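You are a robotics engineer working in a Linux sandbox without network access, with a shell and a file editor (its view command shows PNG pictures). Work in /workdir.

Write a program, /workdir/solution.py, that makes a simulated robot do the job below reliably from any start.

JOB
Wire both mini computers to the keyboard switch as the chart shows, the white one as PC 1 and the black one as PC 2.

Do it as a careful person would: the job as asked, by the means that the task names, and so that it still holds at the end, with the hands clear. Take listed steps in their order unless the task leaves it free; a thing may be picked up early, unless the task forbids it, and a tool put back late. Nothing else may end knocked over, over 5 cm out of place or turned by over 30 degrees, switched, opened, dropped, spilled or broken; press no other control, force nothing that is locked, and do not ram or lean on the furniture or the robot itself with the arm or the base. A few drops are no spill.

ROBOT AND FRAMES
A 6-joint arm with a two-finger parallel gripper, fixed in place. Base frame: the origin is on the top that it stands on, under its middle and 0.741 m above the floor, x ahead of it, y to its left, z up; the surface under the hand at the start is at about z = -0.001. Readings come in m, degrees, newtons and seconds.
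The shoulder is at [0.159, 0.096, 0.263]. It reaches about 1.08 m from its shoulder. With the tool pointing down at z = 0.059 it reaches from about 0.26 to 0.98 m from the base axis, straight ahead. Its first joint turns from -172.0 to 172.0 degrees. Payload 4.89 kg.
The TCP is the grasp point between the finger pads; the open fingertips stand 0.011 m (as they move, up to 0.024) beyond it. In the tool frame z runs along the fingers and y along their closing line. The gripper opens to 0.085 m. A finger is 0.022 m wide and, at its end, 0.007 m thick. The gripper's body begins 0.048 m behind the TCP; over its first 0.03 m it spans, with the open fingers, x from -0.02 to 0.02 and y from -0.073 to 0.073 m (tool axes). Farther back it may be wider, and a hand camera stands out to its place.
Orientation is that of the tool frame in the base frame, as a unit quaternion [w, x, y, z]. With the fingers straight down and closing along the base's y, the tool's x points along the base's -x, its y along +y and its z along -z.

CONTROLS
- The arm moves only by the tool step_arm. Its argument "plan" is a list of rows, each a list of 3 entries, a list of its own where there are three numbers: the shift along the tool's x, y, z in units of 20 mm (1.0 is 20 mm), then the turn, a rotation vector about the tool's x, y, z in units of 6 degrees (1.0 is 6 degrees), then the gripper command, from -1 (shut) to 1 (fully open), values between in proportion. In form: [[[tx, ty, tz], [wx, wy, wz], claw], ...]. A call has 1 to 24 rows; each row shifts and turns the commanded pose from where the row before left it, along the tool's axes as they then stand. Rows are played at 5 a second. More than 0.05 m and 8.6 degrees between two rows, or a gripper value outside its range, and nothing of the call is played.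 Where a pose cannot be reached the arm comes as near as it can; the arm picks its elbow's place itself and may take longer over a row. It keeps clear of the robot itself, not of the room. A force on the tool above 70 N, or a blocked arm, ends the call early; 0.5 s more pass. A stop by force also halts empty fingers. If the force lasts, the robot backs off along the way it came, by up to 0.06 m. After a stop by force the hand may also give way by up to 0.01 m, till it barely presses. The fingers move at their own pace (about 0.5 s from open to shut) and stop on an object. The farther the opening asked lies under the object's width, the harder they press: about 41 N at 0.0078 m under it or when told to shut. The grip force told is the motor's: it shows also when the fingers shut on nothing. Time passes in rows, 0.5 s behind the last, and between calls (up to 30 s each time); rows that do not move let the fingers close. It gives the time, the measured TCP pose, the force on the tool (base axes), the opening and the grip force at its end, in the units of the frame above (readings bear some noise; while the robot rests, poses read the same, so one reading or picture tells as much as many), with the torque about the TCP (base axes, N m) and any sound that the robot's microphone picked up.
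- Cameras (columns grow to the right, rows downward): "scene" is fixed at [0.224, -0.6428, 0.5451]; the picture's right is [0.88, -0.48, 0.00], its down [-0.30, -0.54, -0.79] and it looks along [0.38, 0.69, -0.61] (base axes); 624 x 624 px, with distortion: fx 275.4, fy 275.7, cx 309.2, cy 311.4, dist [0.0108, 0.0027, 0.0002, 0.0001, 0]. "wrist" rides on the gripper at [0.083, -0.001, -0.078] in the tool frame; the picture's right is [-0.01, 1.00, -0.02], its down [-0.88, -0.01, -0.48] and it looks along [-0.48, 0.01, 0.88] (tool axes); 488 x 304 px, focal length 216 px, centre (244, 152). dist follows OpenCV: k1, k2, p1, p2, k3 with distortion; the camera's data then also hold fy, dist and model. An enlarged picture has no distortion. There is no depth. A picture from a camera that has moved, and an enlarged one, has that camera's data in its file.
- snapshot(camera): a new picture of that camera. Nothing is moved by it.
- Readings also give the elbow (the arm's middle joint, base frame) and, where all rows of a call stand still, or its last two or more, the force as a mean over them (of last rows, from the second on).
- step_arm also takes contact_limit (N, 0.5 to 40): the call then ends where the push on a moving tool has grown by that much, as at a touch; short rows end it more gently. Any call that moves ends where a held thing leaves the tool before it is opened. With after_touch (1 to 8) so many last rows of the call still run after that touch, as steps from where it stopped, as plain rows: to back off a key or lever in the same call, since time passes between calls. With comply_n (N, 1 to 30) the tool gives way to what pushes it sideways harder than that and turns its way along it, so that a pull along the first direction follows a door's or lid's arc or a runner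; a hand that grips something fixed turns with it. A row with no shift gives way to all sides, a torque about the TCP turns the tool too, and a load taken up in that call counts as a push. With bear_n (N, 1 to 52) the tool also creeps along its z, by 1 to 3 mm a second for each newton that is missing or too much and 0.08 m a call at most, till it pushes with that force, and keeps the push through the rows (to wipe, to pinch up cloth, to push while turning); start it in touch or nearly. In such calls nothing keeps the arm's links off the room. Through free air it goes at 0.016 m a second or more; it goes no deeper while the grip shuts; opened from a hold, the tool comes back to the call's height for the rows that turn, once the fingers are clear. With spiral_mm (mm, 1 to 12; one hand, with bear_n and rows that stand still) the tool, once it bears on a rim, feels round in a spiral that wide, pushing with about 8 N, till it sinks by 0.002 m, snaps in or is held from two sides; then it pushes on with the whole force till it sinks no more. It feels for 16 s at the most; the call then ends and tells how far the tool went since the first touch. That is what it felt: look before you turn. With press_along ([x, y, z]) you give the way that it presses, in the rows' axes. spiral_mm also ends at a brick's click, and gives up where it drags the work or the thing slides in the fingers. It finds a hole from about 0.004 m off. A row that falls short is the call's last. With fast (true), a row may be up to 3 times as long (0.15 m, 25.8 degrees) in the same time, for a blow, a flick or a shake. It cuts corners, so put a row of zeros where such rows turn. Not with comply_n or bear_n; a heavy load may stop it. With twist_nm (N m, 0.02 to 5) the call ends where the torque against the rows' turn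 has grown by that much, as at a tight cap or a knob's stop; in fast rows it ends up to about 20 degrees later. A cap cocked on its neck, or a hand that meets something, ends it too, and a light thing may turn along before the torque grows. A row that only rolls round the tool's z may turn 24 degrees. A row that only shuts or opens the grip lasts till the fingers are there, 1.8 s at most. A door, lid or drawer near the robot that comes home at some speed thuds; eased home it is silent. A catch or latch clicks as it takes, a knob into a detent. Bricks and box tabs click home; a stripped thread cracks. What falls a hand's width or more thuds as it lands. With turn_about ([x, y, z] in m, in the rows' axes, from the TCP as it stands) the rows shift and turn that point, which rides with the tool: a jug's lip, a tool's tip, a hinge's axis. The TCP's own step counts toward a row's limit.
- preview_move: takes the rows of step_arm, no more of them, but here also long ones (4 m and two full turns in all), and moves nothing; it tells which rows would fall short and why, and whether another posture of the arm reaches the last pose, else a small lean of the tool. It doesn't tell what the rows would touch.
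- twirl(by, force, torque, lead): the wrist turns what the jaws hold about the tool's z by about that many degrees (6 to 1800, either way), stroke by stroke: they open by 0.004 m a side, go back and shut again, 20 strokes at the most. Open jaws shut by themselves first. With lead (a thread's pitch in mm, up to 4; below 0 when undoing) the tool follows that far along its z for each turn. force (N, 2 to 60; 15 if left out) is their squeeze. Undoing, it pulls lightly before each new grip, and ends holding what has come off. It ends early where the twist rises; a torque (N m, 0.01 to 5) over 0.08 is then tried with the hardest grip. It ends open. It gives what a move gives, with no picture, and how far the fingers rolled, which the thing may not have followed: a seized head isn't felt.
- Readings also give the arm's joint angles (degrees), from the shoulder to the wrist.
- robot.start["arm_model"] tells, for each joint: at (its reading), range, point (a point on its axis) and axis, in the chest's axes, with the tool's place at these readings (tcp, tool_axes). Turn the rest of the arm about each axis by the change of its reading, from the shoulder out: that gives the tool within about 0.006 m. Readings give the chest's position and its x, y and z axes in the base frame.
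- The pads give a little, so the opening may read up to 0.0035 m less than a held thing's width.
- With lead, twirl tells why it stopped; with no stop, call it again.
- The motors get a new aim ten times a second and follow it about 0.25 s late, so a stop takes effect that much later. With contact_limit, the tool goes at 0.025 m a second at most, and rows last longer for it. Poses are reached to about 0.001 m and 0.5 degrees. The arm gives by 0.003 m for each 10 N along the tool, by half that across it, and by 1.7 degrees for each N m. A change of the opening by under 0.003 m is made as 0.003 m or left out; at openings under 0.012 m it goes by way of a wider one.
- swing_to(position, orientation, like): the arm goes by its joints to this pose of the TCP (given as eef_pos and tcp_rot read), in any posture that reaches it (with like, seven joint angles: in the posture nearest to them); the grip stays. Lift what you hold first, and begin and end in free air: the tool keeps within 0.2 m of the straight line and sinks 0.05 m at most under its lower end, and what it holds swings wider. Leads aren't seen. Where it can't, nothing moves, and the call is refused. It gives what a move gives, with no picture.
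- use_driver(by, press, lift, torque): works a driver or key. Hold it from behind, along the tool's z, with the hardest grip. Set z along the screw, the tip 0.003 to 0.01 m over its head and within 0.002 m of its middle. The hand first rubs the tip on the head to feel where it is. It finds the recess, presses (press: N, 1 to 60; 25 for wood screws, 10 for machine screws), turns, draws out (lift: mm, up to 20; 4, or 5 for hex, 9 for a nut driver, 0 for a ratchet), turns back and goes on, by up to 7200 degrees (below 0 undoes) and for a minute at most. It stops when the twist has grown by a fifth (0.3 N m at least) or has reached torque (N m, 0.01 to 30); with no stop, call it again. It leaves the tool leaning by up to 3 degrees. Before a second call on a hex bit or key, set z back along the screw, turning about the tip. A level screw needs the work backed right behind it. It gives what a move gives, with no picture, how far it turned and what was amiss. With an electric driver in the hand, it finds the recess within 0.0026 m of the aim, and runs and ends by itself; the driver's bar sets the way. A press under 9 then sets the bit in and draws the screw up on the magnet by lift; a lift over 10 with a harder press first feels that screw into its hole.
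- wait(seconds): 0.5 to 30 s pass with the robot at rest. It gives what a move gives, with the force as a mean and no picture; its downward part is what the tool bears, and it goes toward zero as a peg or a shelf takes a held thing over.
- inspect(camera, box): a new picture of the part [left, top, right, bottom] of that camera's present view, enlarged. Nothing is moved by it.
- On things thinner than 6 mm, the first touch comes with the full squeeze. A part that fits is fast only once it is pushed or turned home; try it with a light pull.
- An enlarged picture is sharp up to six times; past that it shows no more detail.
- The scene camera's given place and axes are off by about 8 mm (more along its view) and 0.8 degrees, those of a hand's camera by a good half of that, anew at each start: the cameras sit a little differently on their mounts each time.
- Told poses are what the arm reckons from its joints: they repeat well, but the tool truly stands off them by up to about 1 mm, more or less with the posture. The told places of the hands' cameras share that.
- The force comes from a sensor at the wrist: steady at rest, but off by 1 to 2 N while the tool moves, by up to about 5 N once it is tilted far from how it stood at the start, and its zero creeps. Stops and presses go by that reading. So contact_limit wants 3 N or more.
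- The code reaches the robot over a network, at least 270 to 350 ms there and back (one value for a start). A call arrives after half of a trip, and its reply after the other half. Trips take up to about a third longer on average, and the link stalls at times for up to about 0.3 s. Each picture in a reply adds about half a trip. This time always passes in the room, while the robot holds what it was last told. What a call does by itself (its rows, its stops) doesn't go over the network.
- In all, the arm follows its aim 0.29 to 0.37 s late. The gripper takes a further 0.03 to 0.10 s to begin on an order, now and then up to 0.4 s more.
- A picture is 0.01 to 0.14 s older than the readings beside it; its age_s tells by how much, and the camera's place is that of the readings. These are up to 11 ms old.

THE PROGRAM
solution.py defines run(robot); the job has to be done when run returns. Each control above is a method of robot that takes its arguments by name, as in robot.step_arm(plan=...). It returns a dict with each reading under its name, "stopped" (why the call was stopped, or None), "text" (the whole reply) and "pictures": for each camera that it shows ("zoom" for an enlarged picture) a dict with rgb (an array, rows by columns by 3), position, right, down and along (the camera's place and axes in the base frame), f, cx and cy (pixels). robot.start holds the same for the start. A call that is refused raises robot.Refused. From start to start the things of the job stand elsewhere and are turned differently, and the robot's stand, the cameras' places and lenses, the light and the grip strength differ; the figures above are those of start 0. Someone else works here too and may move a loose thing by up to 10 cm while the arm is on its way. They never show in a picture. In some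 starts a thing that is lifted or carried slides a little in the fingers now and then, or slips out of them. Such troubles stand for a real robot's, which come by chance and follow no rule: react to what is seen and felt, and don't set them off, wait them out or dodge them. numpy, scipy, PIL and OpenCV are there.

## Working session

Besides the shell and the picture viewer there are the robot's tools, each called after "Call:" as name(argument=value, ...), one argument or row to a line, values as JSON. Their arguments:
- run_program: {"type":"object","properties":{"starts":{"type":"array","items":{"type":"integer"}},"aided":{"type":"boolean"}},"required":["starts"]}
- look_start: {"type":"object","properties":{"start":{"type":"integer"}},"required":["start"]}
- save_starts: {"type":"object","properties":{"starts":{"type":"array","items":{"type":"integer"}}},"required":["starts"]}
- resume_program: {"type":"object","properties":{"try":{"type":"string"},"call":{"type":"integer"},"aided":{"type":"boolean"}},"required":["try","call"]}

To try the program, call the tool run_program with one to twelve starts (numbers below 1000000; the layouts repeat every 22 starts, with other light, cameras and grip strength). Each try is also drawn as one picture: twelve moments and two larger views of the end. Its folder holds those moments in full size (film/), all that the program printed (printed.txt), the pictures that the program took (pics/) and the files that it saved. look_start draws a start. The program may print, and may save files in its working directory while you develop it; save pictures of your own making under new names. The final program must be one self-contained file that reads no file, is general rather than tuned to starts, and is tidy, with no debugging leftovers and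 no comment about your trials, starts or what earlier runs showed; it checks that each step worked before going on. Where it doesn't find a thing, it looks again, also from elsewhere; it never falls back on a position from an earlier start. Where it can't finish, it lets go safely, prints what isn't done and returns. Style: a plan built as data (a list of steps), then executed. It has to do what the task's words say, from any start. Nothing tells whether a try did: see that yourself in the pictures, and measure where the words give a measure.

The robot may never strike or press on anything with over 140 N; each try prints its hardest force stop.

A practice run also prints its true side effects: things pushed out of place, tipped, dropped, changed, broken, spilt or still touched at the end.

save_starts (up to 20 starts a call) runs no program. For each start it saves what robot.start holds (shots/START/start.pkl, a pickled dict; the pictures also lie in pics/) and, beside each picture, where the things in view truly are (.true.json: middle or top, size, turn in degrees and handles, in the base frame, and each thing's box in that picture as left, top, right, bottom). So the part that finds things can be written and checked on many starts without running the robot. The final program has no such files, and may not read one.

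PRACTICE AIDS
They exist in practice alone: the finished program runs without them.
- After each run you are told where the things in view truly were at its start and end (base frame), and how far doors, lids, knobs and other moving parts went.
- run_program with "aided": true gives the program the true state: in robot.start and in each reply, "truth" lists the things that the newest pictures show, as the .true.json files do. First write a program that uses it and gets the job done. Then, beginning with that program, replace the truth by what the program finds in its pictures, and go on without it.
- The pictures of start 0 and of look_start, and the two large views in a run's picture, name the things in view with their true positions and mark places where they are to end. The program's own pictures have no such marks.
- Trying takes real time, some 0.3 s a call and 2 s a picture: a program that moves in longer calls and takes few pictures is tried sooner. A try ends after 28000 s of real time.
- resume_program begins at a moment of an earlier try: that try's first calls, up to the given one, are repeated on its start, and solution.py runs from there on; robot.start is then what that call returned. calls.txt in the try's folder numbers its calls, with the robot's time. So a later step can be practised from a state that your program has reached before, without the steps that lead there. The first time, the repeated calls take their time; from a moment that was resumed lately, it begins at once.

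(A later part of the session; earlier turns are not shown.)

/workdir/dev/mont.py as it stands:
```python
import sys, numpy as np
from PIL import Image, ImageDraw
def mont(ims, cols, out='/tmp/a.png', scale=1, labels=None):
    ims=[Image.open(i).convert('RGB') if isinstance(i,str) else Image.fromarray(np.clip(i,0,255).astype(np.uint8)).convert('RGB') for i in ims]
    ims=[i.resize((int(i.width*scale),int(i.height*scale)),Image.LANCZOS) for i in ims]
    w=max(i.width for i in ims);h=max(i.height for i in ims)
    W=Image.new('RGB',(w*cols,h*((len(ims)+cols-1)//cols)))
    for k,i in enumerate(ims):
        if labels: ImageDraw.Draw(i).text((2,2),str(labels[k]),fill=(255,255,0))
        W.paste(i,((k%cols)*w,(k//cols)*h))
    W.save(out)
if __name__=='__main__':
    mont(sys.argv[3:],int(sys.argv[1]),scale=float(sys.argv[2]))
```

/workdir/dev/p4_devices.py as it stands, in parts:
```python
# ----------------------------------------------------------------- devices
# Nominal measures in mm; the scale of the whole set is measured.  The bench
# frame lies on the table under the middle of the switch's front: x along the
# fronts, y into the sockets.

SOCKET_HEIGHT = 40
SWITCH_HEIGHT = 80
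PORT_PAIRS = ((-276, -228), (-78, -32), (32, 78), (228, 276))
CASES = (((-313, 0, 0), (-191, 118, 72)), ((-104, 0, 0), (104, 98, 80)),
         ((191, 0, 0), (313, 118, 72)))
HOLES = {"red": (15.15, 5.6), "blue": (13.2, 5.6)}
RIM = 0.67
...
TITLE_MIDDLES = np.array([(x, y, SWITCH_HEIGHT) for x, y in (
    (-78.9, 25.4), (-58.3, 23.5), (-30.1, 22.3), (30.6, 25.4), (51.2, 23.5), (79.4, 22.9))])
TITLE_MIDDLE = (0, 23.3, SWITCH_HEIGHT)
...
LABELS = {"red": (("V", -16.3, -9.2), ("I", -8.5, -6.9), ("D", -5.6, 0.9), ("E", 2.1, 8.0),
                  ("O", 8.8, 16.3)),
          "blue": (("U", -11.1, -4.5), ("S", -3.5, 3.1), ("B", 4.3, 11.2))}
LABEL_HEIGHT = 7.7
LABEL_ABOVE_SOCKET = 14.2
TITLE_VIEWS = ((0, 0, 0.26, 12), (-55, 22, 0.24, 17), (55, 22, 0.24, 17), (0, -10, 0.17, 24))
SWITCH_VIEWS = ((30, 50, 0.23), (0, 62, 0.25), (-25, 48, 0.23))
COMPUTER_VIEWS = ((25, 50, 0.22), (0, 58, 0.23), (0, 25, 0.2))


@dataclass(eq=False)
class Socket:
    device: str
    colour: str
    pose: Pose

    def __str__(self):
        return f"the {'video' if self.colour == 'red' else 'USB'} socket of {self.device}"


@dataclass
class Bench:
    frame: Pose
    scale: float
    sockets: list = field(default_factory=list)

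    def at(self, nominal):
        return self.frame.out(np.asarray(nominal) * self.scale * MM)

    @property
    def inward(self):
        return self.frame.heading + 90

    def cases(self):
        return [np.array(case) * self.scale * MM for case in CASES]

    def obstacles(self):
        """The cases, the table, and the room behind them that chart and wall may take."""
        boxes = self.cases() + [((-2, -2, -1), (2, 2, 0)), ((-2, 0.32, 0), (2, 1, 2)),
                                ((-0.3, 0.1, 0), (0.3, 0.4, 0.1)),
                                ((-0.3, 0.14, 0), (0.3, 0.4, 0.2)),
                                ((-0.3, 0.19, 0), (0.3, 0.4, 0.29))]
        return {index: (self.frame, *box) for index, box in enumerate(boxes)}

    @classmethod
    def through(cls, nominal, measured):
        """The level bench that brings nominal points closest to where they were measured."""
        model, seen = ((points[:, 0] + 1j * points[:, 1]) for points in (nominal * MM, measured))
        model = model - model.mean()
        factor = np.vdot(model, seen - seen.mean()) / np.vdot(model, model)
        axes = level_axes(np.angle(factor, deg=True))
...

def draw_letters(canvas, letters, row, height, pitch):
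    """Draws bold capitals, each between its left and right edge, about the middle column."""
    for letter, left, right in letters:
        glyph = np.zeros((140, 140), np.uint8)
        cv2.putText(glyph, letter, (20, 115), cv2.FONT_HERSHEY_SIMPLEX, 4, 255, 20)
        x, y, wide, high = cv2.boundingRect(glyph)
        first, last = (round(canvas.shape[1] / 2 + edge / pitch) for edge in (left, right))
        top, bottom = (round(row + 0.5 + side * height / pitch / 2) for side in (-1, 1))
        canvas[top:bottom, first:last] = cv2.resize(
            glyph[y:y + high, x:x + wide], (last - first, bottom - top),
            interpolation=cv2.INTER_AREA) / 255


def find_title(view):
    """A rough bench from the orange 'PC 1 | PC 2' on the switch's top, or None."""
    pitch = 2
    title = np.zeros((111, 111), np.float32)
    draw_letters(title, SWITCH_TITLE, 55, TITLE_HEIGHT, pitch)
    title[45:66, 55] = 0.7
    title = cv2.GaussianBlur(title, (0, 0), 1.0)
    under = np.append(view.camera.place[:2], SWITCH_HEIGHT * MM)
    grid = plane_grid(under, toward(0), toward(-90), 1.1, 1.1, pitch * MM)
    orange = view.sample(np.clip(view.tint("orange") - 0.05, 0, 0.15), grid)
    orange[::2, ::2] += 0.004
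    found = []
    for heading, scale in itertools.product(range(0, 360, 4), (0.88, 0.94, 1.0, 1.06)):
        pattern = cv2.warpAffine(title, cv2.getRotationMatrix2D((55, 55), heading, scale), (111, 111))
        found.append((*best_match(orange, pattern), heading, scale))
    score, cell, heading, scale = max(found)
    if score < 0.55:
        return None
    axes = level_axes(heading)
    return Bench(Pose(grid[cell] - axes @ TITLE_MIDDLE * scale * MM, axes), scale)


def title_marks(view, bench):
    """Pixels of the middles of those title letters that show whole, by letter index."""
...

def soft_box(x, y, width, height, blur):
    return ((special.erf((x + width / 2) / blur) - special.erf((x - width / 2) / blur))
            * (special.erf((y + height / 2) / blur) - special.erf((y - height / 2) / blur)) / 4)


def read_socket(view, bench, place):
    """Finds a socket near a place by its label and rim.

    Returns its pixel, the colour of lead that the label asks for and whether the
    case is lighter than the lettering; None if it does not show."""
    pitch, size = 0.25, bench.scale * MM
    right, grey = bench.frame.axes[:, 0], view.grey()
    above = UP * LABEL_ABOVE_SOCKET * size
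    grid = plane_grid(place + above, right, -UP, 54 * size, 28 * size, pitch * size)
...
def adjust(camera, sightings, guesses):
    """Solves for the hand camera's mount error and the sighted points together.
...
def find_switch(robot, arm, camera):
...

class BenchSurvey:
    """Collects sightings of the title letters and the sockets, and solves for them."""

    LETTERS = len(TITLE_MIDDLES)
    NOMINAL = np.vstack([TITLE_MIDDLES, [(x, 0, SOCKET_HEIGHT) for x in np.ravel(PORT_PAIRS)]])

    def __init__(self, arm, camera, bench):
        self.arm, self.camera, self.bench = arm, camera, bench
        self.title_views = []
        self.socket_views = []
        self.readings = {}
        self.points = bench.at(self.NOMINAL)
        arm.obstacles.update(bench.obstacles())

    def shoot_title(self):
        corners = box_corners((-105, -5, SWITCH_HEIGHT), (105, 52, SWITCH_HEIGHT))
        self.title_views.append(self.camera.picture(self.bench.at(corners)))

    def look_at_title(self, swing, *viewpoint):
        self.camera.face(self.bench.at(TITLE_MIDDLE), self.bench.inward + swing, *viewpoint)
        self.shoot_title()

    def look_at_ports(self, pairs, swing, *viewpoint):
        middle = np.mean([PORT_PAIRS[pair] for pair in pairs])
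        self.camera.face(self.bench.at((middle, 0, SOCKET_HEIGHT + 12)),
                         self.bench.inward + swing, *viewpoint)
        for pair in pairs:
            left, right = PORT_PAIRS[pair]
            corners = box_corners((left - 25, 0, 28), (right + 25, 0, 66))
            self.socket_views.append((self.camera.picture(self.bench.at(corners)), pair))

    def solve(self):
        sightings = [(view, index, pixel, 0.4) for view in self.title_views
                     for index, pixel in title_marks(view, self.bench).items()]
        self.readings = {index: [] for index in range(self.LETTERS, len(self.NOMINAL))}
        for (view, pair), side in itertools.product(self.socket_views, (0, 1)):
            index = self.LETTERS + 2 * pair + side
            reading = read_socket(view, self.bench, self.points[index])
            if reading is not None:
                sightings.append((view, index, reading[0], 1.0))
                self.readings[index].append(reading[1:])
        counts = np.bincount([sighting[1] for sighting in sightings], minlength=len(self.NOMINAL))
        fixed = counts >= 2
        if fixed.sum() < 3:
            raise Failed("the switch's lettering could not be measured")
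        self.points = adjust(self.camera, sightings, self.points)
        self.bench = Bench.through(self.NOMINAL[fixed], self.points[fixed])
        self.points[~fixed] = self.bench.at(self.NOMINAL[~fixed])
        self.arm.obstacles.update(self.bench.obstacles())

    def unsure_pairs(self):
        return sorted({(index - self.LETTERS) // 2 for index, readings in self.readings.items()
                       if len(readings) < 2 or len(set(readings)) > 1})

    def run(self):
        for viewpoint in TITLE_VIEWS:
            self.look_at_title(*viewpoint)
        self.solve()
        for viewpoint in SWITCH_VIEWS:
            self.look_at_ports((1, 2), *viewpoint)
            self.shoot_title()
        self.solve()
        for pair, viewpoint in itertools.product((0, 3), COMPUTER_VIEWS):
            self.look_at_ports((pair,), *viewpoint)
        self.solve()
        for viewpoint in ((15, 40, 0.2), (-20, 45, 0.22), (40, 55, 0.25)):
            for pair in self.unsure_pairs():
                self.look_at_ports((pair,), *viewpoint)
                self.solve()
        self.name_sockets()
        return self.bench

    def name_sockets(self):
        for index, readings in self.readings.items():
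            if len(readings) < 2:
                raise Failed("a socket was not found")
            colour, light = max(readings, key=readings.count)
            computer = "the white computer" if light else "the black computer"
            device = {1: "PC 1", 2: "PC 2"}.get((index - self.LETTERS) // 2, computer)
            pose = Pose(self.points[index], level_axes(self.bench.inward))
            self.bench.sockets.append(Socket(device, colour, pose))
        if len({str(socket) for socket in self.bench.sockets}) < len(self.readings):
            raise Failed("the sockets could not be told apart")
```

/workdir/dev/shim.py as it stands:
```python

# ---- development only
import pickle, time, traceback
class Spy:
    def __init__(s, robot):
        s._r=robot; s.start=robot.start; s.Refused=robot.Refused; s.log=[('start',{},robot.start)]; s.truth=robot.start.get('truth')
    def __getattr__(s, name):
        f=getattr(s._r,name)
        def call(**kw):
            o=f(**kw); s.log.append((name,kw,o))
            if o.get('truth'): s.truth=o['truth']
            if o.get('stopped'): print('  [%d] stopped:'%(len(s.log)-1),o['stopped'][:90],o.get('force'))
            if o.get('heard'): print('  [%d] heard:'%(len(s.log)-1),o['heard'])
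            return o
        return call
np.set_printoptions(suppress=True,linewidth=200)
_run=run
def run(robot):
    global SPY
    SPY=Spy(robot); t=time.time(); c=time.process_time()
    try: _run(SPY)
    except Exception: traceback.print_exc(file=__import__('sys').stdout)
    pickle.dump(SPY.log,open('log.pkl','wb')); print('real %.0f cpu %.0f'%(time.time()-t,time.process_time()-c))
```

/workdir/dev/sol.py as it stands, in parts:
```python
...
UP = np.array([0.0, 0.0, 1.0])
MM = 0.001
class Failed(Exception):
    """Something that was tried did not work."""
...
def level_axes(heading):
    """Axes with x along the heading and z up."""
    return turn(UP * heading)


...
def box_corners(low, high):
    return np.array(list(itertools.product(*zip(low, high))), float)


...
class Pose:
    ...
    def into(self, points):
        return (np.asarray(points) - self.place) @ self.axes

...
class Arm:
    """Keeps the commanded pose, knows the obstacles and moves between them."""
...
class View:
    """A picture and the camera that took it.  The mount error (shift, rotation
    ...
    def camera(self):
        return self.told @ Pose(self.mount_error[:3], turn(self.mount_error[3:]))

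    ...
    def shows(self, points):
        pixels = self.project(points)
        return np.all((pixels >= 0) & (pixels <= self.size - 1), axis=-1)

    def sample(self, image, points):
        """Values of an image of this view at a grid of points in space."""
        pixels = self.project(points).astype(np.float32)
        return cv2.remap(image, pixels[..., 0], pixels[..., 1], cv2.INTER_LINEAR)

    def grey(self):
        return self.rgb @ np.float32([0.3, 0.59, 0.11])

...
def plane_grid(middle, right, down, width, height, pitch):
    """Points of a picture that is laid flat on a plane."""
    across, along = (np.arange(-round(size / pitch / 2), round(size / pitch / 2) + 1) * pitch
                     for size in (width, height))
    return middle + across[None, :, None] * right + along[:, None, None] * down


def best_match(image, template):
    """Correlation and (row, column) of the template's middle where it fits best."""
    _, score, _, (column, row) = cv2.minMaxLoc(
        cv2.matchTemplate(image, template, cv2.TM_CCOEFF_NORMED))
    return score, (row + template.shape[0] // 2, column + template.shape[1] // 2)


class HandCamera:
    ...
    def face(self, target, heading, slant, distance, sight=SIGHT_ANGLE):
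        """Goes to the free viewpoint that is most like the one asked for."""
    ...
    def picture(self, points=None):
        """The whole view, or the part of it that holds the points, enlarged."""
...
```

View /workdir/start0/pics/000_scene.png

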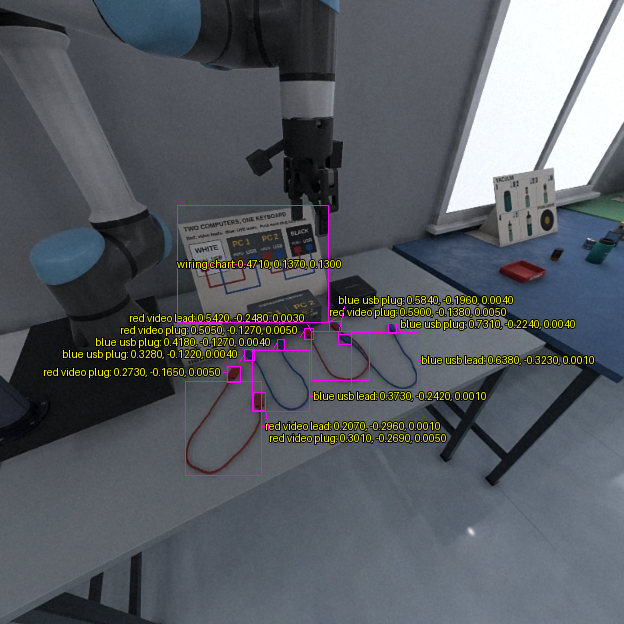

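```bash
cd /workdir; for s in 0 1 2 3 4 5 6 7 8 9; do echo "== $s"; head -5 runs/007_start$s/out.txt 2>/dev/null; done; ls shots
```

```text
== 0
rough err [ 2. -0.  6.] -0.8 bench [ 0.4635 -0.0995 -0.001 ] -3.23 0.9328 root [-0.408  0.077  0.264] mount [-5.61  2.01 -2.05 -0.19  0.55  0.1 ] [3, 3, 3, 3, 3, 3, 3, 3]
[[-0.24 -0.11 -0.29 -0.08  0.14  0.13  0.04  0.17 -0.16 -0.04  0.17  0.43 -0.18  0.03]
 [-0.25 -0.24 -0.18 -0.07 -0.07  0.08  0.35  0.51 -0.22 -0.21 -0.14 -0.15  0.27  0.33]
 [ 0.19  0.2   0.11  0.16  0.14  0.18  0.11  0.09 -0.14 -0.15 -0.18 -0.17 -0.26 -0.29]]
0  10:no-87 15:no-66 20:no-44 25:no-22 30:no-4 35:no-5 40:no-11 45:no-12 50:no-12 55:no-13 60:no-13 65:no-13 70:no-13
== 1
rough err [-4. -3.  6.] -1.0 bench [ 0.4162  0.2973 -0.0015] 45.02 0.9323 root [-0.462  0.042  0.265] mount [ 2.21 -3.08  0.18 -0.05  0.05 -0.41] [3, 3, 3, 3, 3, 3, 3, 3]
[[ 0.14  0.33 -0.07 -0.1   0.03 -0.08 -0.15 -0.09 -0.11 -0.04  0.01  0.1  -0.05  0.08]
 [-0.61 -0.6  -0.41 -0.29 -0.23 -0.03  0.55  0.76 -0.05 -0.04 -0.01 -0.02  0.44  0.55]
 [ 0.03  0.14  0.12  0.37  0.32  0.45 -0.12 -0.   -0.42 -0.26 -0.04  0.13 -0.39 -0.33]]
0  10:alt-59 15:alt-44 20:no-27 25:no-10 30:OK9 35:OK10 40:OK11 45:OK12 50:OK13 55:OK14 60:OK15 65:OK16 70:OK16
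== 2
rough err [-6. -6.  9.] -0.2 bench [ 0.4962 -0.0258  0.0009] 0.16 0.9349 root [-0.436  0.027  0.262] mount [-1.2   1.89 -9.18  0.19  0.16  0.63] [3, 3, 3, 3, 3, 3, 3, 3]
[[-1.24 -0.96 -0.54  0.45  0.78  1.22  0.22  1.1  -1.42 -0.51  0.63  1.46 -1.04 -0.15]
 [ 0.14  0.09  0.06  0.05  0.02  0.07  0.07  0.12 -0.12 -0.2  -0.26 -0.32  0.16  0.11]
 [ 0.55  0.43  0.44  0.59  0.47  0.48 -0.45 -0.43 -0.44 -0.4  -0.36 -0.34 -0.28 -0.25]]
0  10:alt-94 15:alt-78 20:alt-61 25:alt-42 30:no-23 35:OK-4 40:OK11 45:OK12 50:OK13 55:OK14 60:OK15 65:OK16 70:OK16
== 3
rough err [-4.  0. 17.] 0.7 bench [ 0.068   0.4903 -0.0078] 91.33 0.9319 root [-0.49   0.019  0.271] mount [ 0.81  0.86 -0.87  0.03  0.28  0.03] [3, 3, 3, 3, 3, 3, 3, 3]
[[ 0.25  0.13 -0.16 -0.24 -0.2  -0.3  -0.07 -0.1   0.29  0.16 -0.03 -0.09  0.26  0.1 ]
 [-0.17 -0.25 -0.24 -0.22 -0.2  -0.09  0.45  0.6  -0.12 -0.18 -0.27 -0.33  0.49  0.52]
 [-0.07 -0.1  -0.11  0.03  0.   -0.05 -0.22 -0.23 -0.05 -0.    0.1   0.16  0.28  0.26]]
0  10:alt-41 15:no-30 20:no-16 25:OK-1 30:OK9 35:OK10 40:OK11 45:OK12 50:OK13 55:OK14 60:OK15 65:OK16 70:OK16
== 4
rough err [ 2. -5.  4.] 2.5 bench [ 0.4908 -0.0256  0.001 ] 5.53 0.9346 root [-0.426  0.067  0.262] mount [-3.63 -0.39 -3.25 -0.01  0.18 -0.43] [3, 3, 3, 3, 3, 3, 3, 3]
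[[-1.13 -0.73 -0.66  0.14  0.54  0.9   0.23  0.92 -0.87 -0.26  0.55  1.23 -0.81 -0.06]
 [-0.08 -0.08  0.09  0.31  0.38  0.6   0.23  0.49 -0.6  -0.56 -0.53 -0.48  0.02  0.19]
 [ 0.18  0.34  0.18  0.37  0.32  0.28 -0.18 -0.14 -0.35 -0.24 -0.06  0.04 -0.38 -0.34]]
0  10:alt-78 15:alt-58 20:no-38 25:no-18 30:OK3 35:OK10 40:OK11 45:OK12 50:OK13 55:OK14 60:OK15 65:OK16 70:OK16
== 5
== 6
== 7
rough err [-2.  3.  7.] -0.1 bench [ 0.0789  0.481  -0.0022] 92.09 0.9369 root [-0.48   0.038  0.265] mount [-0.96 -1.27 -0.12 -0.45  0.51  0.07] [3, 3, 3, 3, 3, 3, 3, 3]
[[-1.99 -1.42 -0.98  0.64  1.25  1.92  0.37  1.68 -1.86 -0.72  0.88  2.12 -1.53 -0.35]
 [ 0.33  0.27  0.29  0.53  0.56  0.71 -0.2   0.03 -0.67 -0.56 -0.38 -0.31 -0.37 -0.23]
 [ 0.55  0.48  0.5   0.67  0.57  0.61 -0.8  -0.82 -0.36 -0.37 -0.38 -0.35 -0.14 -0.16]]
0  10:alt-43 15:no-29 20:no-14 25:OK2 30:OK10 35:OK11 40:OK12 45:OK13 50:OK14 55:OK15 60:OK16 65:OK17 70:OK15
== 8
== 9
rough err [-8. -1. 12.] 0.1 bench [ 0.0707  0.5227 -0.0068] 91.9 0.9351 root [-0.522  0.029  0.27 ] mount [ 3.32 -1.75  6.88  0.38  0.31  0.11] [3, 3, 3, 3, 3, 3, 3, 3]
[[-1.31 -0.95 -0.65  0.32  0.58  1.07  0.32  1.16 -1.3  -0.46  0.67  1.51 -0.88 -0.09]
 [ 0.01 -0.02  0.07  0.22  0.22  0.37 -0.03  0.17 -0.34 -0.23 -0.13 -0.04 -0.16 -0.1 ]
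 [ 0.43  0.54  0.35  0.53  0.54  0.47 -0.41 -0.35 -0.45 -0.43 -0.39 -0.35 -0.27 -0.19]]
0  10:OK-3 15:OK7 20:OK8 25:OK9 30:OK10 35:OK11 40:OK12 45:OK13 50:OK14 55:OK14 60:OK15 65:OK16 70:OK16
0
1
2
3
4
5
6
7
8
9
```

```bash
cd /workdir/dev; python3 - <<'E'
import re
s=open('p4_devices.py').read()
s=s.replace('''# Nominal measures in mm; the scale of the whole set is measured.  The bench
# frame lies on the table under the middle of the switch's front: x along the
# fronts, y into the sockets.
''','''# Nominal measures in mm, from the foot of the middle of a device's front; their
# scale is measured.  The bench frame lies there for the switch: x along the
# fronts, y into the sockets.  A device is named by its side: -1, 0 or 1.
''')
s=s.replace('''PORT_PAIRS = ((-276, -228), (-78, -32), (32, 78), (228, 276))
CASES = (((-313, 0, 0), (-191, 118, 72)), ((-104, 0, 0), (104, 98, 80)),
         ((191, 0, 0), (313, 118, 72)))
''','''PORT_PAIRS = ((-1, -24, 24), (0, -78, -32), (0, 32, 78), (1, -24, 24))
SWITCH_CASE = ((-104, 0, 0), (104, 98, SWITCH_HEIGHT))
COMPUTER_CASE = ((-61, 0, 0), (61, 118, 72))
COMPUTER_SEARCH = (0.235, 0.3, 0.17)
''')
old=s[s.index('@dataclass\nclass Bench'):s.index('def draw_letters')]
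new='''@dataclass
class Bench:
    frame: Pose
    scale: float
    middles: dict = field(default_factory=lambda: {s: s * COMPUTER_SEARCH[0] for s in (-1, 0, 1)})
    sockets: list = field(default_factory=list)

    def at(self, nominal, side=0):
        return self.frame.out(np.asarray(nominal) * self.scale * MM + (self.middles[side], 0, 0))

    @property
    def inward(self):
        return self.frame.heading + 90

    @property
    def table(self):
        return self.frame.place[2]

    def cases(self):
        return [self.frame.into(self.at(COMPUTER_CASE if side else SWITCH_CASE, side))
                for side in self.middles]

    def obstacles(self):
        """The cases, the table, and the room behind them that chart and wall may take."""
        boxes = self.cases() + [((-2, -2, -1), (2, 2, 0)), ((-2, 0.32, 0), (2, 1, 2)),
                                ((-0.3, 0.1, 0), (0.3, 0.4, 0.1)),
                                ((-0.3, 0.14, 0), (0.3, 0.4, 0.2)),
                                ((-0.3, 0.19, 0), (0.3, 0.4, 0.29))]
        return {index: (self.frame, *box) for index, box in enumerate(boxes)}

    def fit(self, nominal, measured):
        """Takes the level frame and the scale that suit measured points of the switch."""
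        model, seen = ((points[:, 0] + 1j * points[:, 1]) for points in (nominal * MM, measured))
        model = model - model.mean()
        factor = np.vdot(model, seen - seen.mean()) / np.vdot(model, model)
        axes = level_axes(np.angle(factor, deg=True))
        self.scale = abs(factor)
        self.frame = Pose(measured.mean(0) - axes @ nominal.mean(0) * self.scale * MM, axes)


'''
s=s.replace(old,new)
old=s[s.index('def soft_box'):s.index('def read_socket')]
new='''def label_patterns(letters, width, pitch):
    """Pictures of a label, each with whether the case is lighter than the lettering."""
    label = np.zeros((round(5 / pitch) * 2 + 1, round(width / pitch / 2) * 2 + 1), np.float32)
    draw_letters(label, letters, len(label) // 2, LABEL_HEIGHT, pitch)
    label = cv2.GaussianBlur(label, (0, 0), 1.2)
    return (label, False), (-label, True)


def find_computer(view, bench, side):
    """How far along the fronts a computer's pair of labels shows, or None."""
    pitch, size = 0.5, bench.scale * MM
    letters = [(letter, left + middle, right + middle)
               for colour, middle in zip(LABELS, PORT_PAIRS[0][1:])
               for letter, left, right in LABELS[colour]]
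    grid = plane_grid(bench.at((0, 0, SOCKET_HEIGHT + LABEL_ABOVE_SOCKET), side),
                      bench.frame.axes[:, 0], -UP, 170 * size, 36 * size, pitch * size)
    image = view.sample(view.grey(), grid)
    score, cell = max(best_match(image, label) for label, _ in label_patterns(letters, 86, pitch))
    return bench.frame.into(grid[cell])[0] if score > 0.5 else None


'''+old
s=s.replace(old,new)
s=s.replace('''    found = []
    for colour, light in itertools.product(LABELS, (False, True)):
        label = np.zeros((41, 145), np.float32)
        draw_letters(label, LABELS[colour], 20, LABEL_HEIGHT, pitch)
        label = cv2.GaussianBlur(label, (0, 0), 1.2)
        found.append((*best_match(image, -label if light else label), colour, light))
    score, cell, colour, light = max(found)
''','''    score, cell, colour, light = max((*best_match(image, label), colour, light) for colour in LABELS
                                     for label, light in label_patterns(LABELS[colour], 36, pitch))
''')
old=s[s.index('class BenchSurvey'):]
new='''class BenchSurvey:
    """Collects sightings of the title letters and the sockets, and solves for them."""

    LETTERS = len(TITLE_MIDDLES)
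    NOMINAL = np.vstack([TITLE_MIDDLES, [(x, 0, SOCKET_HEIGHT) for pair in PORT_PAIRS for x in pair[1:]]])
    SIDES = np.append(np.zeros(LETTERS, int), np.repeat([pair[0] for pair in PORT_PAIRS], 2))

    def __init__(self, arm, camera, bench):
        self.arm, self.camera, self.bench = arm, camera, bench
        self.title_views = []
        self.socket_views = []
        self.readings = {}
        self.measured = {}
        arm.obstacles.update(bench.obstacles())

    def points(self):
        return np.array([self.measured.get(index, self.bench.at(nominal, side))
                         for index, (nominal, side) in enumerate(zip(self.NOMINAL, self.SIDES))])

    def shoot_title(self):
        corners = box_corners((-105, -5, SWITCH_HEIGHT), (105, 52, SWITCH_HEIGHT))
        self.title_views.append(self.camera.picture(self.bench.at(corners)))

    def look_at_title(self, swing, *viewpoint):
        self.camera.face(self.bench.at(TITLE_MIDDLE), self.bench.inward + swing, *viewpoint)
        self.shoot_title()

    def face_front(self, side, middle, swing, *viewpoint):
        self.camera.face(self.bench.at((middle, 0, SOCKET_HEIGHT + 12), side),
                         self.bench.inward + swing, *viewpoint)

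    def shoot_front(self, side, left, right):
        return self.camera.picture(self.bench.at(box_corners((left, 0, 28), (right, 0, 66)), side))

    def look_at_ports(self, pairs, *viewpoint):
        middle = np.mean([PORT_PAIRS[pair][1:] for pair in pairs])
        self.face_front(PORT_PAIRS[pairs[0]][0], middle, *viewpoint)
        for pair in pairs:
            side, left, right = PORT_PAIRS[pair]
            self.socket_views.append((self.shoot_front(side, left - 25, right + 25), pair))

    def look_for_computer(self, side):
        for viewpoint, distance in itertools.product(COMPUTER_VIEWS, COMPUTER_SEARCH):
            self.bench.middles[side] = side * distance
            self.face_front(side, 0, *viewpoint)
            middle = find_computer(self.shoot_front(side, -85, 85), self.bench, side)
            if middle is not None:
                self.bench.middles[side] = middle
                self.arm.obstacles.update(self.bench.obstacles())
                return
        raise Failed("a computer was not found")

    def solve(self):
        points = self.points()
        sightings = [(view, index, pixel, 0.4) for view in self.title_views
                     for index, pixel in title_marks(view, self.bench).items()]
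        self.readings = {index: [] for index in range(self.LETTERS, len(points))}
        for (view, pair), port in itertools.product(self.socket_views, (0, 1)):
            index = self.LETTERS + 2 * pair + port
            reading = read_socket(view, self.bench, points[index])
            if reading is not None:
                sightings.append((view, index, reading[0], 1.0))
                self.readings[index].append(reading[1:])
        fixed = np.bincount([sighting[1] for sighting in sightings], minlength=len(points)) >= 2
        on_switch = fixed & (self.SIDES == 0)
        if on_switch.sum() < 3:
            raise Failed("the switch's lettering could not be measured")
        points = adjust(self.camera, sightings, points)
        self.measured = {index: points[index] for index in np.flatnonzero(fixed)}
        self.bench.fit(self.NOMINAL[on_switch], points[on_switch])
        self.arm.obstacles.update(self.bench.obstacles())

    def unsure_pairs(self):
        return sorted({(index - self.LETTERS) // 2 for index, readings in self.readings.items()
                       if len(readings) < 2 or len(set(readings)) > 1})

    def run(self):
        for viewpoint in TITLE_VIEWS:
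            self.look_at_title(*viewpoint)
        self.solve()
        for viewpoint in SWITCH_VIEWS:
            self.look_at_ports((1, 2), *viewpoint)
            self.shoot_title()
        self.solve()
        for pair in (0, 3):
            self.look_for_computer(PORT_PAIRS[pair][0])
            for viewpoint in COMPUTER_VIEWS:
                self.look_at_ports((pair,), *viewpoint)
        self.solve()
        for viewpoint in SPARE_VIEWS:
            for pair in self.unsure_pairs():
                self.look_at_ports((pair,), *viewpoint)
                self.solve()
        self.name_sockets()

    def name_sockets(self):
        for index, readings in self.readings.items():
            if len(readings) < 2:
                raise Failed("a socket was not found")
            colour, light = max(readings, key=readings.count)
            computer = "the white computer" if light else "the black computer"
            device = {1: "PC 1", 2: "PC 2"}.get((index - self.LETTERS) // 2, computer)
            pose = Pose(self.measured[index], level_axes(self.bench.inward))
            self.bench.sockets.append(Socket(device, colour, pose))
        if len({str(socket) for socket in self.bench.sockets}) < len(self.readings):
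            raise Failed("the sockets could not be told apart")


'''
s=s.replace(old,new)
s=s.replace('''COMPUTER_VIEWS = ((25, 50, 0.22), (0, 58, 0.23), (0, 25, 0.2))
''','''COMPUTER_VIEWS = ((25, 50, 0.22), (0, 58, 0.23), (0, 25, 0.2))
SPARE_VIEWS = ((15, 40, 0.2), (-20, 45, 0.22), (40, 55, 0.25))
''')
open('p4_devices.py','w').write(s)
E
cat > e8.py <<'E'
def run(robot):
    arm=Arm(robot); camera=HandCamera(robot,arm)
    bench=find_switch(robot,arm,camera)
    sv=BenchSurvey(arm,camera,bench); sv.run()
    out=open('out.txt','w')
    print('bench',np.round(bench.frame.place,4),round(bench.frame.heading,2),round(bench.scale,4),bench.middles,'root',np.round(bench.frame.into(arm.model.root),3),'mount',np.round(camera.mount_error*[1e3,1e3,1e3,1,1,1],2),[len(r) for r in sv.readings.values()],file=out)
    print(np.round((bench.frame.into(sv.points())-sv.NOMINAL*bench.scale*MM).T*1000,2),file=out)
    for x,y in ((0.2,-0.1),(0.2,-0.24),(-0.18,-0.24),(-0.18,-0.1)):
        camera.face(bench.frame.out([x,y,0]),bench.inward,0,0.34); camera.picture()
    camera.face(bench.frame.out([0,-0.17,0]),bench.inward,5,0.5); camera.picture()
    out.close()
    pickle.dump((bench.frame.place,bench.frame.axes,bench.scale,sv.points(),camera.mount_error),open('bench.pkl','wb'))
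E
cat p1_base.py p2_arm.py p3_camera.py p4_devices.py > sol.py; cat sol.py e8.py shim.py > ../solution.py; python3 -c "import sol"
```

```text
(no output)
```

Call:
run_program(
  starts=[5,6,8],
  aided=true,
)

```text
start 5: the program ran to its end; ended at 96 s after 69 calls; force stops 0; side effects: none; picture: runs/011_start5/film.png
truly, at the start (base frame, m): red video lead middle [0.344, 0.037, -0.002]; red video plug middle [0.234, 0.079, 0.002], turned 19.0 degrees; red video plug middle [0.279, 0.145, 0.002], turned 59.0 degrees; blue usb lead middle [0.515, 0.252, -0.002]; blue usb plug middle [0.376, 0.217, 0.001], turned 108.0 degrees; blue usb plug middle [0.431, 0.276, 0.001], turned 131.0 degrees; red video lead middle [0.594, 0.343, -0.002]; red video plug middle [0.472, 0.366, 0.002], turned 62.0 degrees; red video plug middle [0.505, 0.43, 0.002], turned 62.0 degrees; blue usb lead middle [0.658, 0.33, -0.001]; blue usb plug middle [0.531, 0.373, 0.001], turned 63.0 degrees; blue usb plug middle [0.638, 0.464, 0.001], turned 17.0 degrees; wiring chart middle [0.188, 0.445, 0.13], turned 39.0 degrees
truly, at the end (base frame, m): red video lead middle [0.344, 0.037, -0.002]; red video plug middle [0.234, 0.079, 0.002], turned 19.0 degrees; red video plug middle [0.279, 0.145, 0.002], turned 59.0 degrees; blue usb lead middle [0.515, 0.252, -0.002]; blue usb plug middle [0.376, 0.217, 0.001], turned 108.0 degrees; blue usb plug middle [0.431, 0.276, 0.001], turned 131.0 degrees; red video lead middle [0.594, 0.343, -0.002]; red video plug middle [0.472, 0.366, 0.002], turned 62.0 degrees; red video plug middle [0.505, 0.43, 0.002], turned 62.0 degrees; blue usb lead middle [0.658, 0.33, -0.001]; blue usb plug middle [0.531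, 0.373, 0.001], turned 63.0 degrees; blue usb plug middle [0.638, 0.464, 0.001], turned 17.0 degrees
real 90 cpu 6

start 6: the program ran to its end; ended at 102 s after 69 calls; force stops 0; side effects: none; picture: runs/011_start6/film.png
truly, at the start (base frame, m): red video lead middle [0.397, 0.102, -0.007]; red video plug middle [0.273, 0.107, -0.003], turned 100.0 degrees; red video plug middle [0.324, 0.211, -0.003], turned 44.0 degrees; blue usb lead middle [0.514, 0.126, -0.007]; blue usb plug middle [0.399, 0.173, -0.004], turned 51.0 degrees; blue usb plug middle [0.444, 0.229, -0.004], turned 51.0 degrees; red video lead middle [0.497, 0.196, -0.004]; red video plug middle [0.517, 0.318, -0.003], turned -28.0 degrees; red video plug middle [0.543, 0.301, -0.003], turned -14.0 degrees; blue usb lead middle [0.723, 0.479, -0.007]; blue usb plug middle [0.59, 0.452, -0.004], turned 81.0 degrees; blue usb plug middle [0.629, 0.496, -0.004], turned 124.0 degrees; wiring chart middle [0.222, 0.483, 0.133], turned 39.0 degrees
truly, at the end (base frame, m): red video lead middle [0.397, 0.102, -0.007]; red video plug middle [0.273, 0.107, -0.003], turned 100.0 degrees; red video plug middle [0.324, 0.211, -0.003], turned 44.0 degrees; blue usb lead middle [0.514, 0.126, -0.007]; blue usb plug middle [0.399, 0.173, -0.004], turned 51.0 degrees; blue usb plug middle [0.444, 0.229, -0.004], turned 51.0 degrees; red video lead middle [0.497, 0.196, -0.004]; red video plug middle [0.517, 0.318, -0.003], turned -28.0 degrees; red video plug middle [0.543, 0.301, -0.003], turned -14.0 degrees; blue usb lead middle [0.723, 0.479, -0.007]; blue usb plug middle [0.59, 0.452, -0.004], turned 81.0 degrees; blue usb plug middle [0.629, 0.496, -0.004],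 turned 124.0 degrees
real 92 cpu 6

start 8: the program ran to its end; ended at 103 s after 71 calls; force stops 0; side effects: none; picture: runs/011_start8/film.png
truly, at the start (base frame, m): red video lead middle [0.409, 0.106, -0.003]; red video plug middle [0.277, 0.121, 0.0], turned 66.0 degrees; red video plug middle [0.336, 0.191, 0.0], turned 102.0 degrees; blue usb lead middle [0.377, 0.426, -0.003]; blue usb plug middle [0.331, 0.33, -0.001], turned 156.0 degrees; blue usb plug middle [0.263, 0.352, -0.001], turned 130.0 degrees; red video lead middle [0.384, 0.532, -0.003]; red video plug middle [0.28, 0.476, 0.0], turned 102.0 degrees; red video plug middle [0.256, 0.536, 0.0], turned 102.0 degrees; blue usb lead middle [0.47, 0.672, -0.003]; blue usb plug middle [0.354, 0.623, -0.001], turned 82.0 degrees; blue usb plug middle [0.354, 0.683, -0.001], turned 109.0 degrees; wiring chart middle [-0.006, 0.534, 0.126], turned 88.0 degrees
truly, at the end (base frame, m): red video lead middle [0.409, 0.106, -0.003]; red video plug middle [0.277, 0.121, 0.0], turned 66.0 degrees; red video plug middle [0.336, 0.191, 0.0], turned 102.0 degrees; blue usb lead middle [0.377, 0.426, -0.003]; blue usb plug middle [0.331, 0.33, -0.001], turned 156.0 degrees; blue usb plug middle [0.263, 0.352, -0.001], turned 130.0 degrees; red video lead middle [0.384, 0.532, -0.003]; red video plug middle [0.28, 0.476, 0.0], turned 102.0 degrees; red video plug middle [0.256, 0.536, 0.0], turned 102.0 degrees; blue usb lead middle [0.47, 0.672, -0.003]; blue usb plug middle [0.354, 0.623, -0.001], turned 82.0 degrees; blue usb plug middle [0.354, 0.683, -0.001], turned 109.0 degrees
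real 97 cpu 7
```

```bash
cd /workdir; for s in 5 6 8; do cat runs/011_start$s/out.txt; done
cat > dev/off.py <<'E'
import pickle, sys
sys.path.insert(0,'/workdir/dev')
from sol import *
from mont import mont
np.set_printoptions(suppress=True,linewidth=200,precision=4)
def load(s):
    d='/workdir/runs/%s_start%d/'%('011' if s in (5,6,8) else '007',s)
    log=pickle.load(open(d+'log.pkl','rb')); place,axes,scale,pts,me=pickle.load(open(d+'bench.pkl','rb'))
    b=Bench(Pose(place,axes),scale); on=BenchSurvey.SIDES==0; b.fit(BenchSurvey.NOMINAL[on],pts[on])
    for i,p in enumerate(pts[6:]): b.sockets.append(Socket(['the white computer','PC 1','PC 2','the black computer'][i//2],['red','blue'][i%2],Pose(p,level_axes(b.inward))))
    ins=[o for n,k,o in log if n=='inspect'][-5:]
    views=[View(o['pictures']['zoom'],me) for o in ins]
    tr={}
    for o in [log[0][2]]+ins:
        for t in o['truth']:
            if 'plug' in t['name']: tr[tuple(np.round(t['centre'],2))]=t
    return b,views,list(tr.values()),log
E
cd dev; python3 - <<'E'
from off import *
ims=[]
for s in range(10):
    b,v,t,_=load(s)
    g=plane_grid(b.frame.out([0,-0.17,0.002]),b.frame.axes[:,0],-b.frame.axes[:,1],0.9,0.42,0.0012)
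    acc=0;w=0
    for x in v:
        ww=x.shows(g)/np.linalg.norm(g-x.camera.place,axis=-1)**12
        acc=acc+x.sample(x.rgb,g)*ww[...,None]; w=w+ww
    ims.append(acc/(w[...,None]+1e-9)); print(s,len(t),round(b.scale,3))
mont(ims,2,labels=list(range(10)))
E
```

```text
bench [ 0.3761  0.3283 -0.0042] 43.68 0.9744 {-1: np.float64(-0.235), 0: 0.0, 1: np.float64(0.235)} root [-0.455 -0.019  0.267] mount [ 6.47  0.59  2.32 -0.23 -0.14  0.67] [3, 3, 3, 3, 3, 3, 3, 3]
[[   0.12    0.16   -0.02   -0.      0.04    0.04 -234.88 -234.86   -0.16   -0.04   -0.06   -0.08  235.09  235.11]
 [   0.02   -0.02    0.02    0.04    0.06    0.21   -0.17   -0.08   -0.     -0.07   -0.1    -0.15    0.27    0.31]
 [  -0.03    0.07   -0.09    0.11    0.18    0.08   -0.05    0.04   -0.25   -0.15   -0.02    0.1    -0.01    0.01]]
bench [ 0.3992  0.328  -0.009 ] 39.56 0.9775 {-1: np.float64(-0.2345115307968086), 0: 0.0, 1: np.float64(0.23500000000000004)} root [-0.471 -0.037  0.272] mount [ 0.81  2.31  2.75 -0.22 -0.15 -0.01] [3, 3, 3, 3, 3, 3, 3, 3]
[[   0.06    0.11   -0.1    -0.09   -0.07   -0.16 -234.8  -234.76    0.02    0.09    0.05    0.09  235.06  235.1 ]
 [   0.24    0.18    0.17    0.11    0.1     0.18    0.05    0.11   -0.25   -0.28   -0.24   -0.2     0.16    0.12]
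 [   0.08    0.03   -0.05   -0.02   -0.09   -0.12    0.16    0.15    0.17    0.12   -0.     -0.11   -0.19   -0.26]]
bench [ 0.2171  0.4354 -0.0051] 83.3 0.982 {-1: np.float64(-0.2345090849500443), 0: 0.0, 1: np.float64(0.23499999999999993)} root [-0.451  0.105  0.268] mount [-4.38  4.51  3.87 -0.25  0.23 -0.54] [3, 3, 3, 3, 3, 3, 3, 3]
[[   0.01    0.12   -0.22   -0.16   -0.07   -0.1  -235.09 -235.08    0.01    0.07    0.13    0.2   234.94  235.09]
 [  -0.07   -0.1    -0.05    0.01    0.07    0.19    1.03    1.14    0.22    0.06   -0.07   -0.26   -1.17   -1.18]
 [  -0.31   -0.08   -0.22    0.28    0.37    0.5    -0.26   -0.05   -0.71   -0.36    0.07    0.46   -0.48   -0.24]]
0 8 0.936
1 8 0.931
2 8 0.952
3 8 0.929
4 8 0.948
5 8 0.974
6 8 0.977
7 8 0.962
8 8 0.982
9 8 0.951
```

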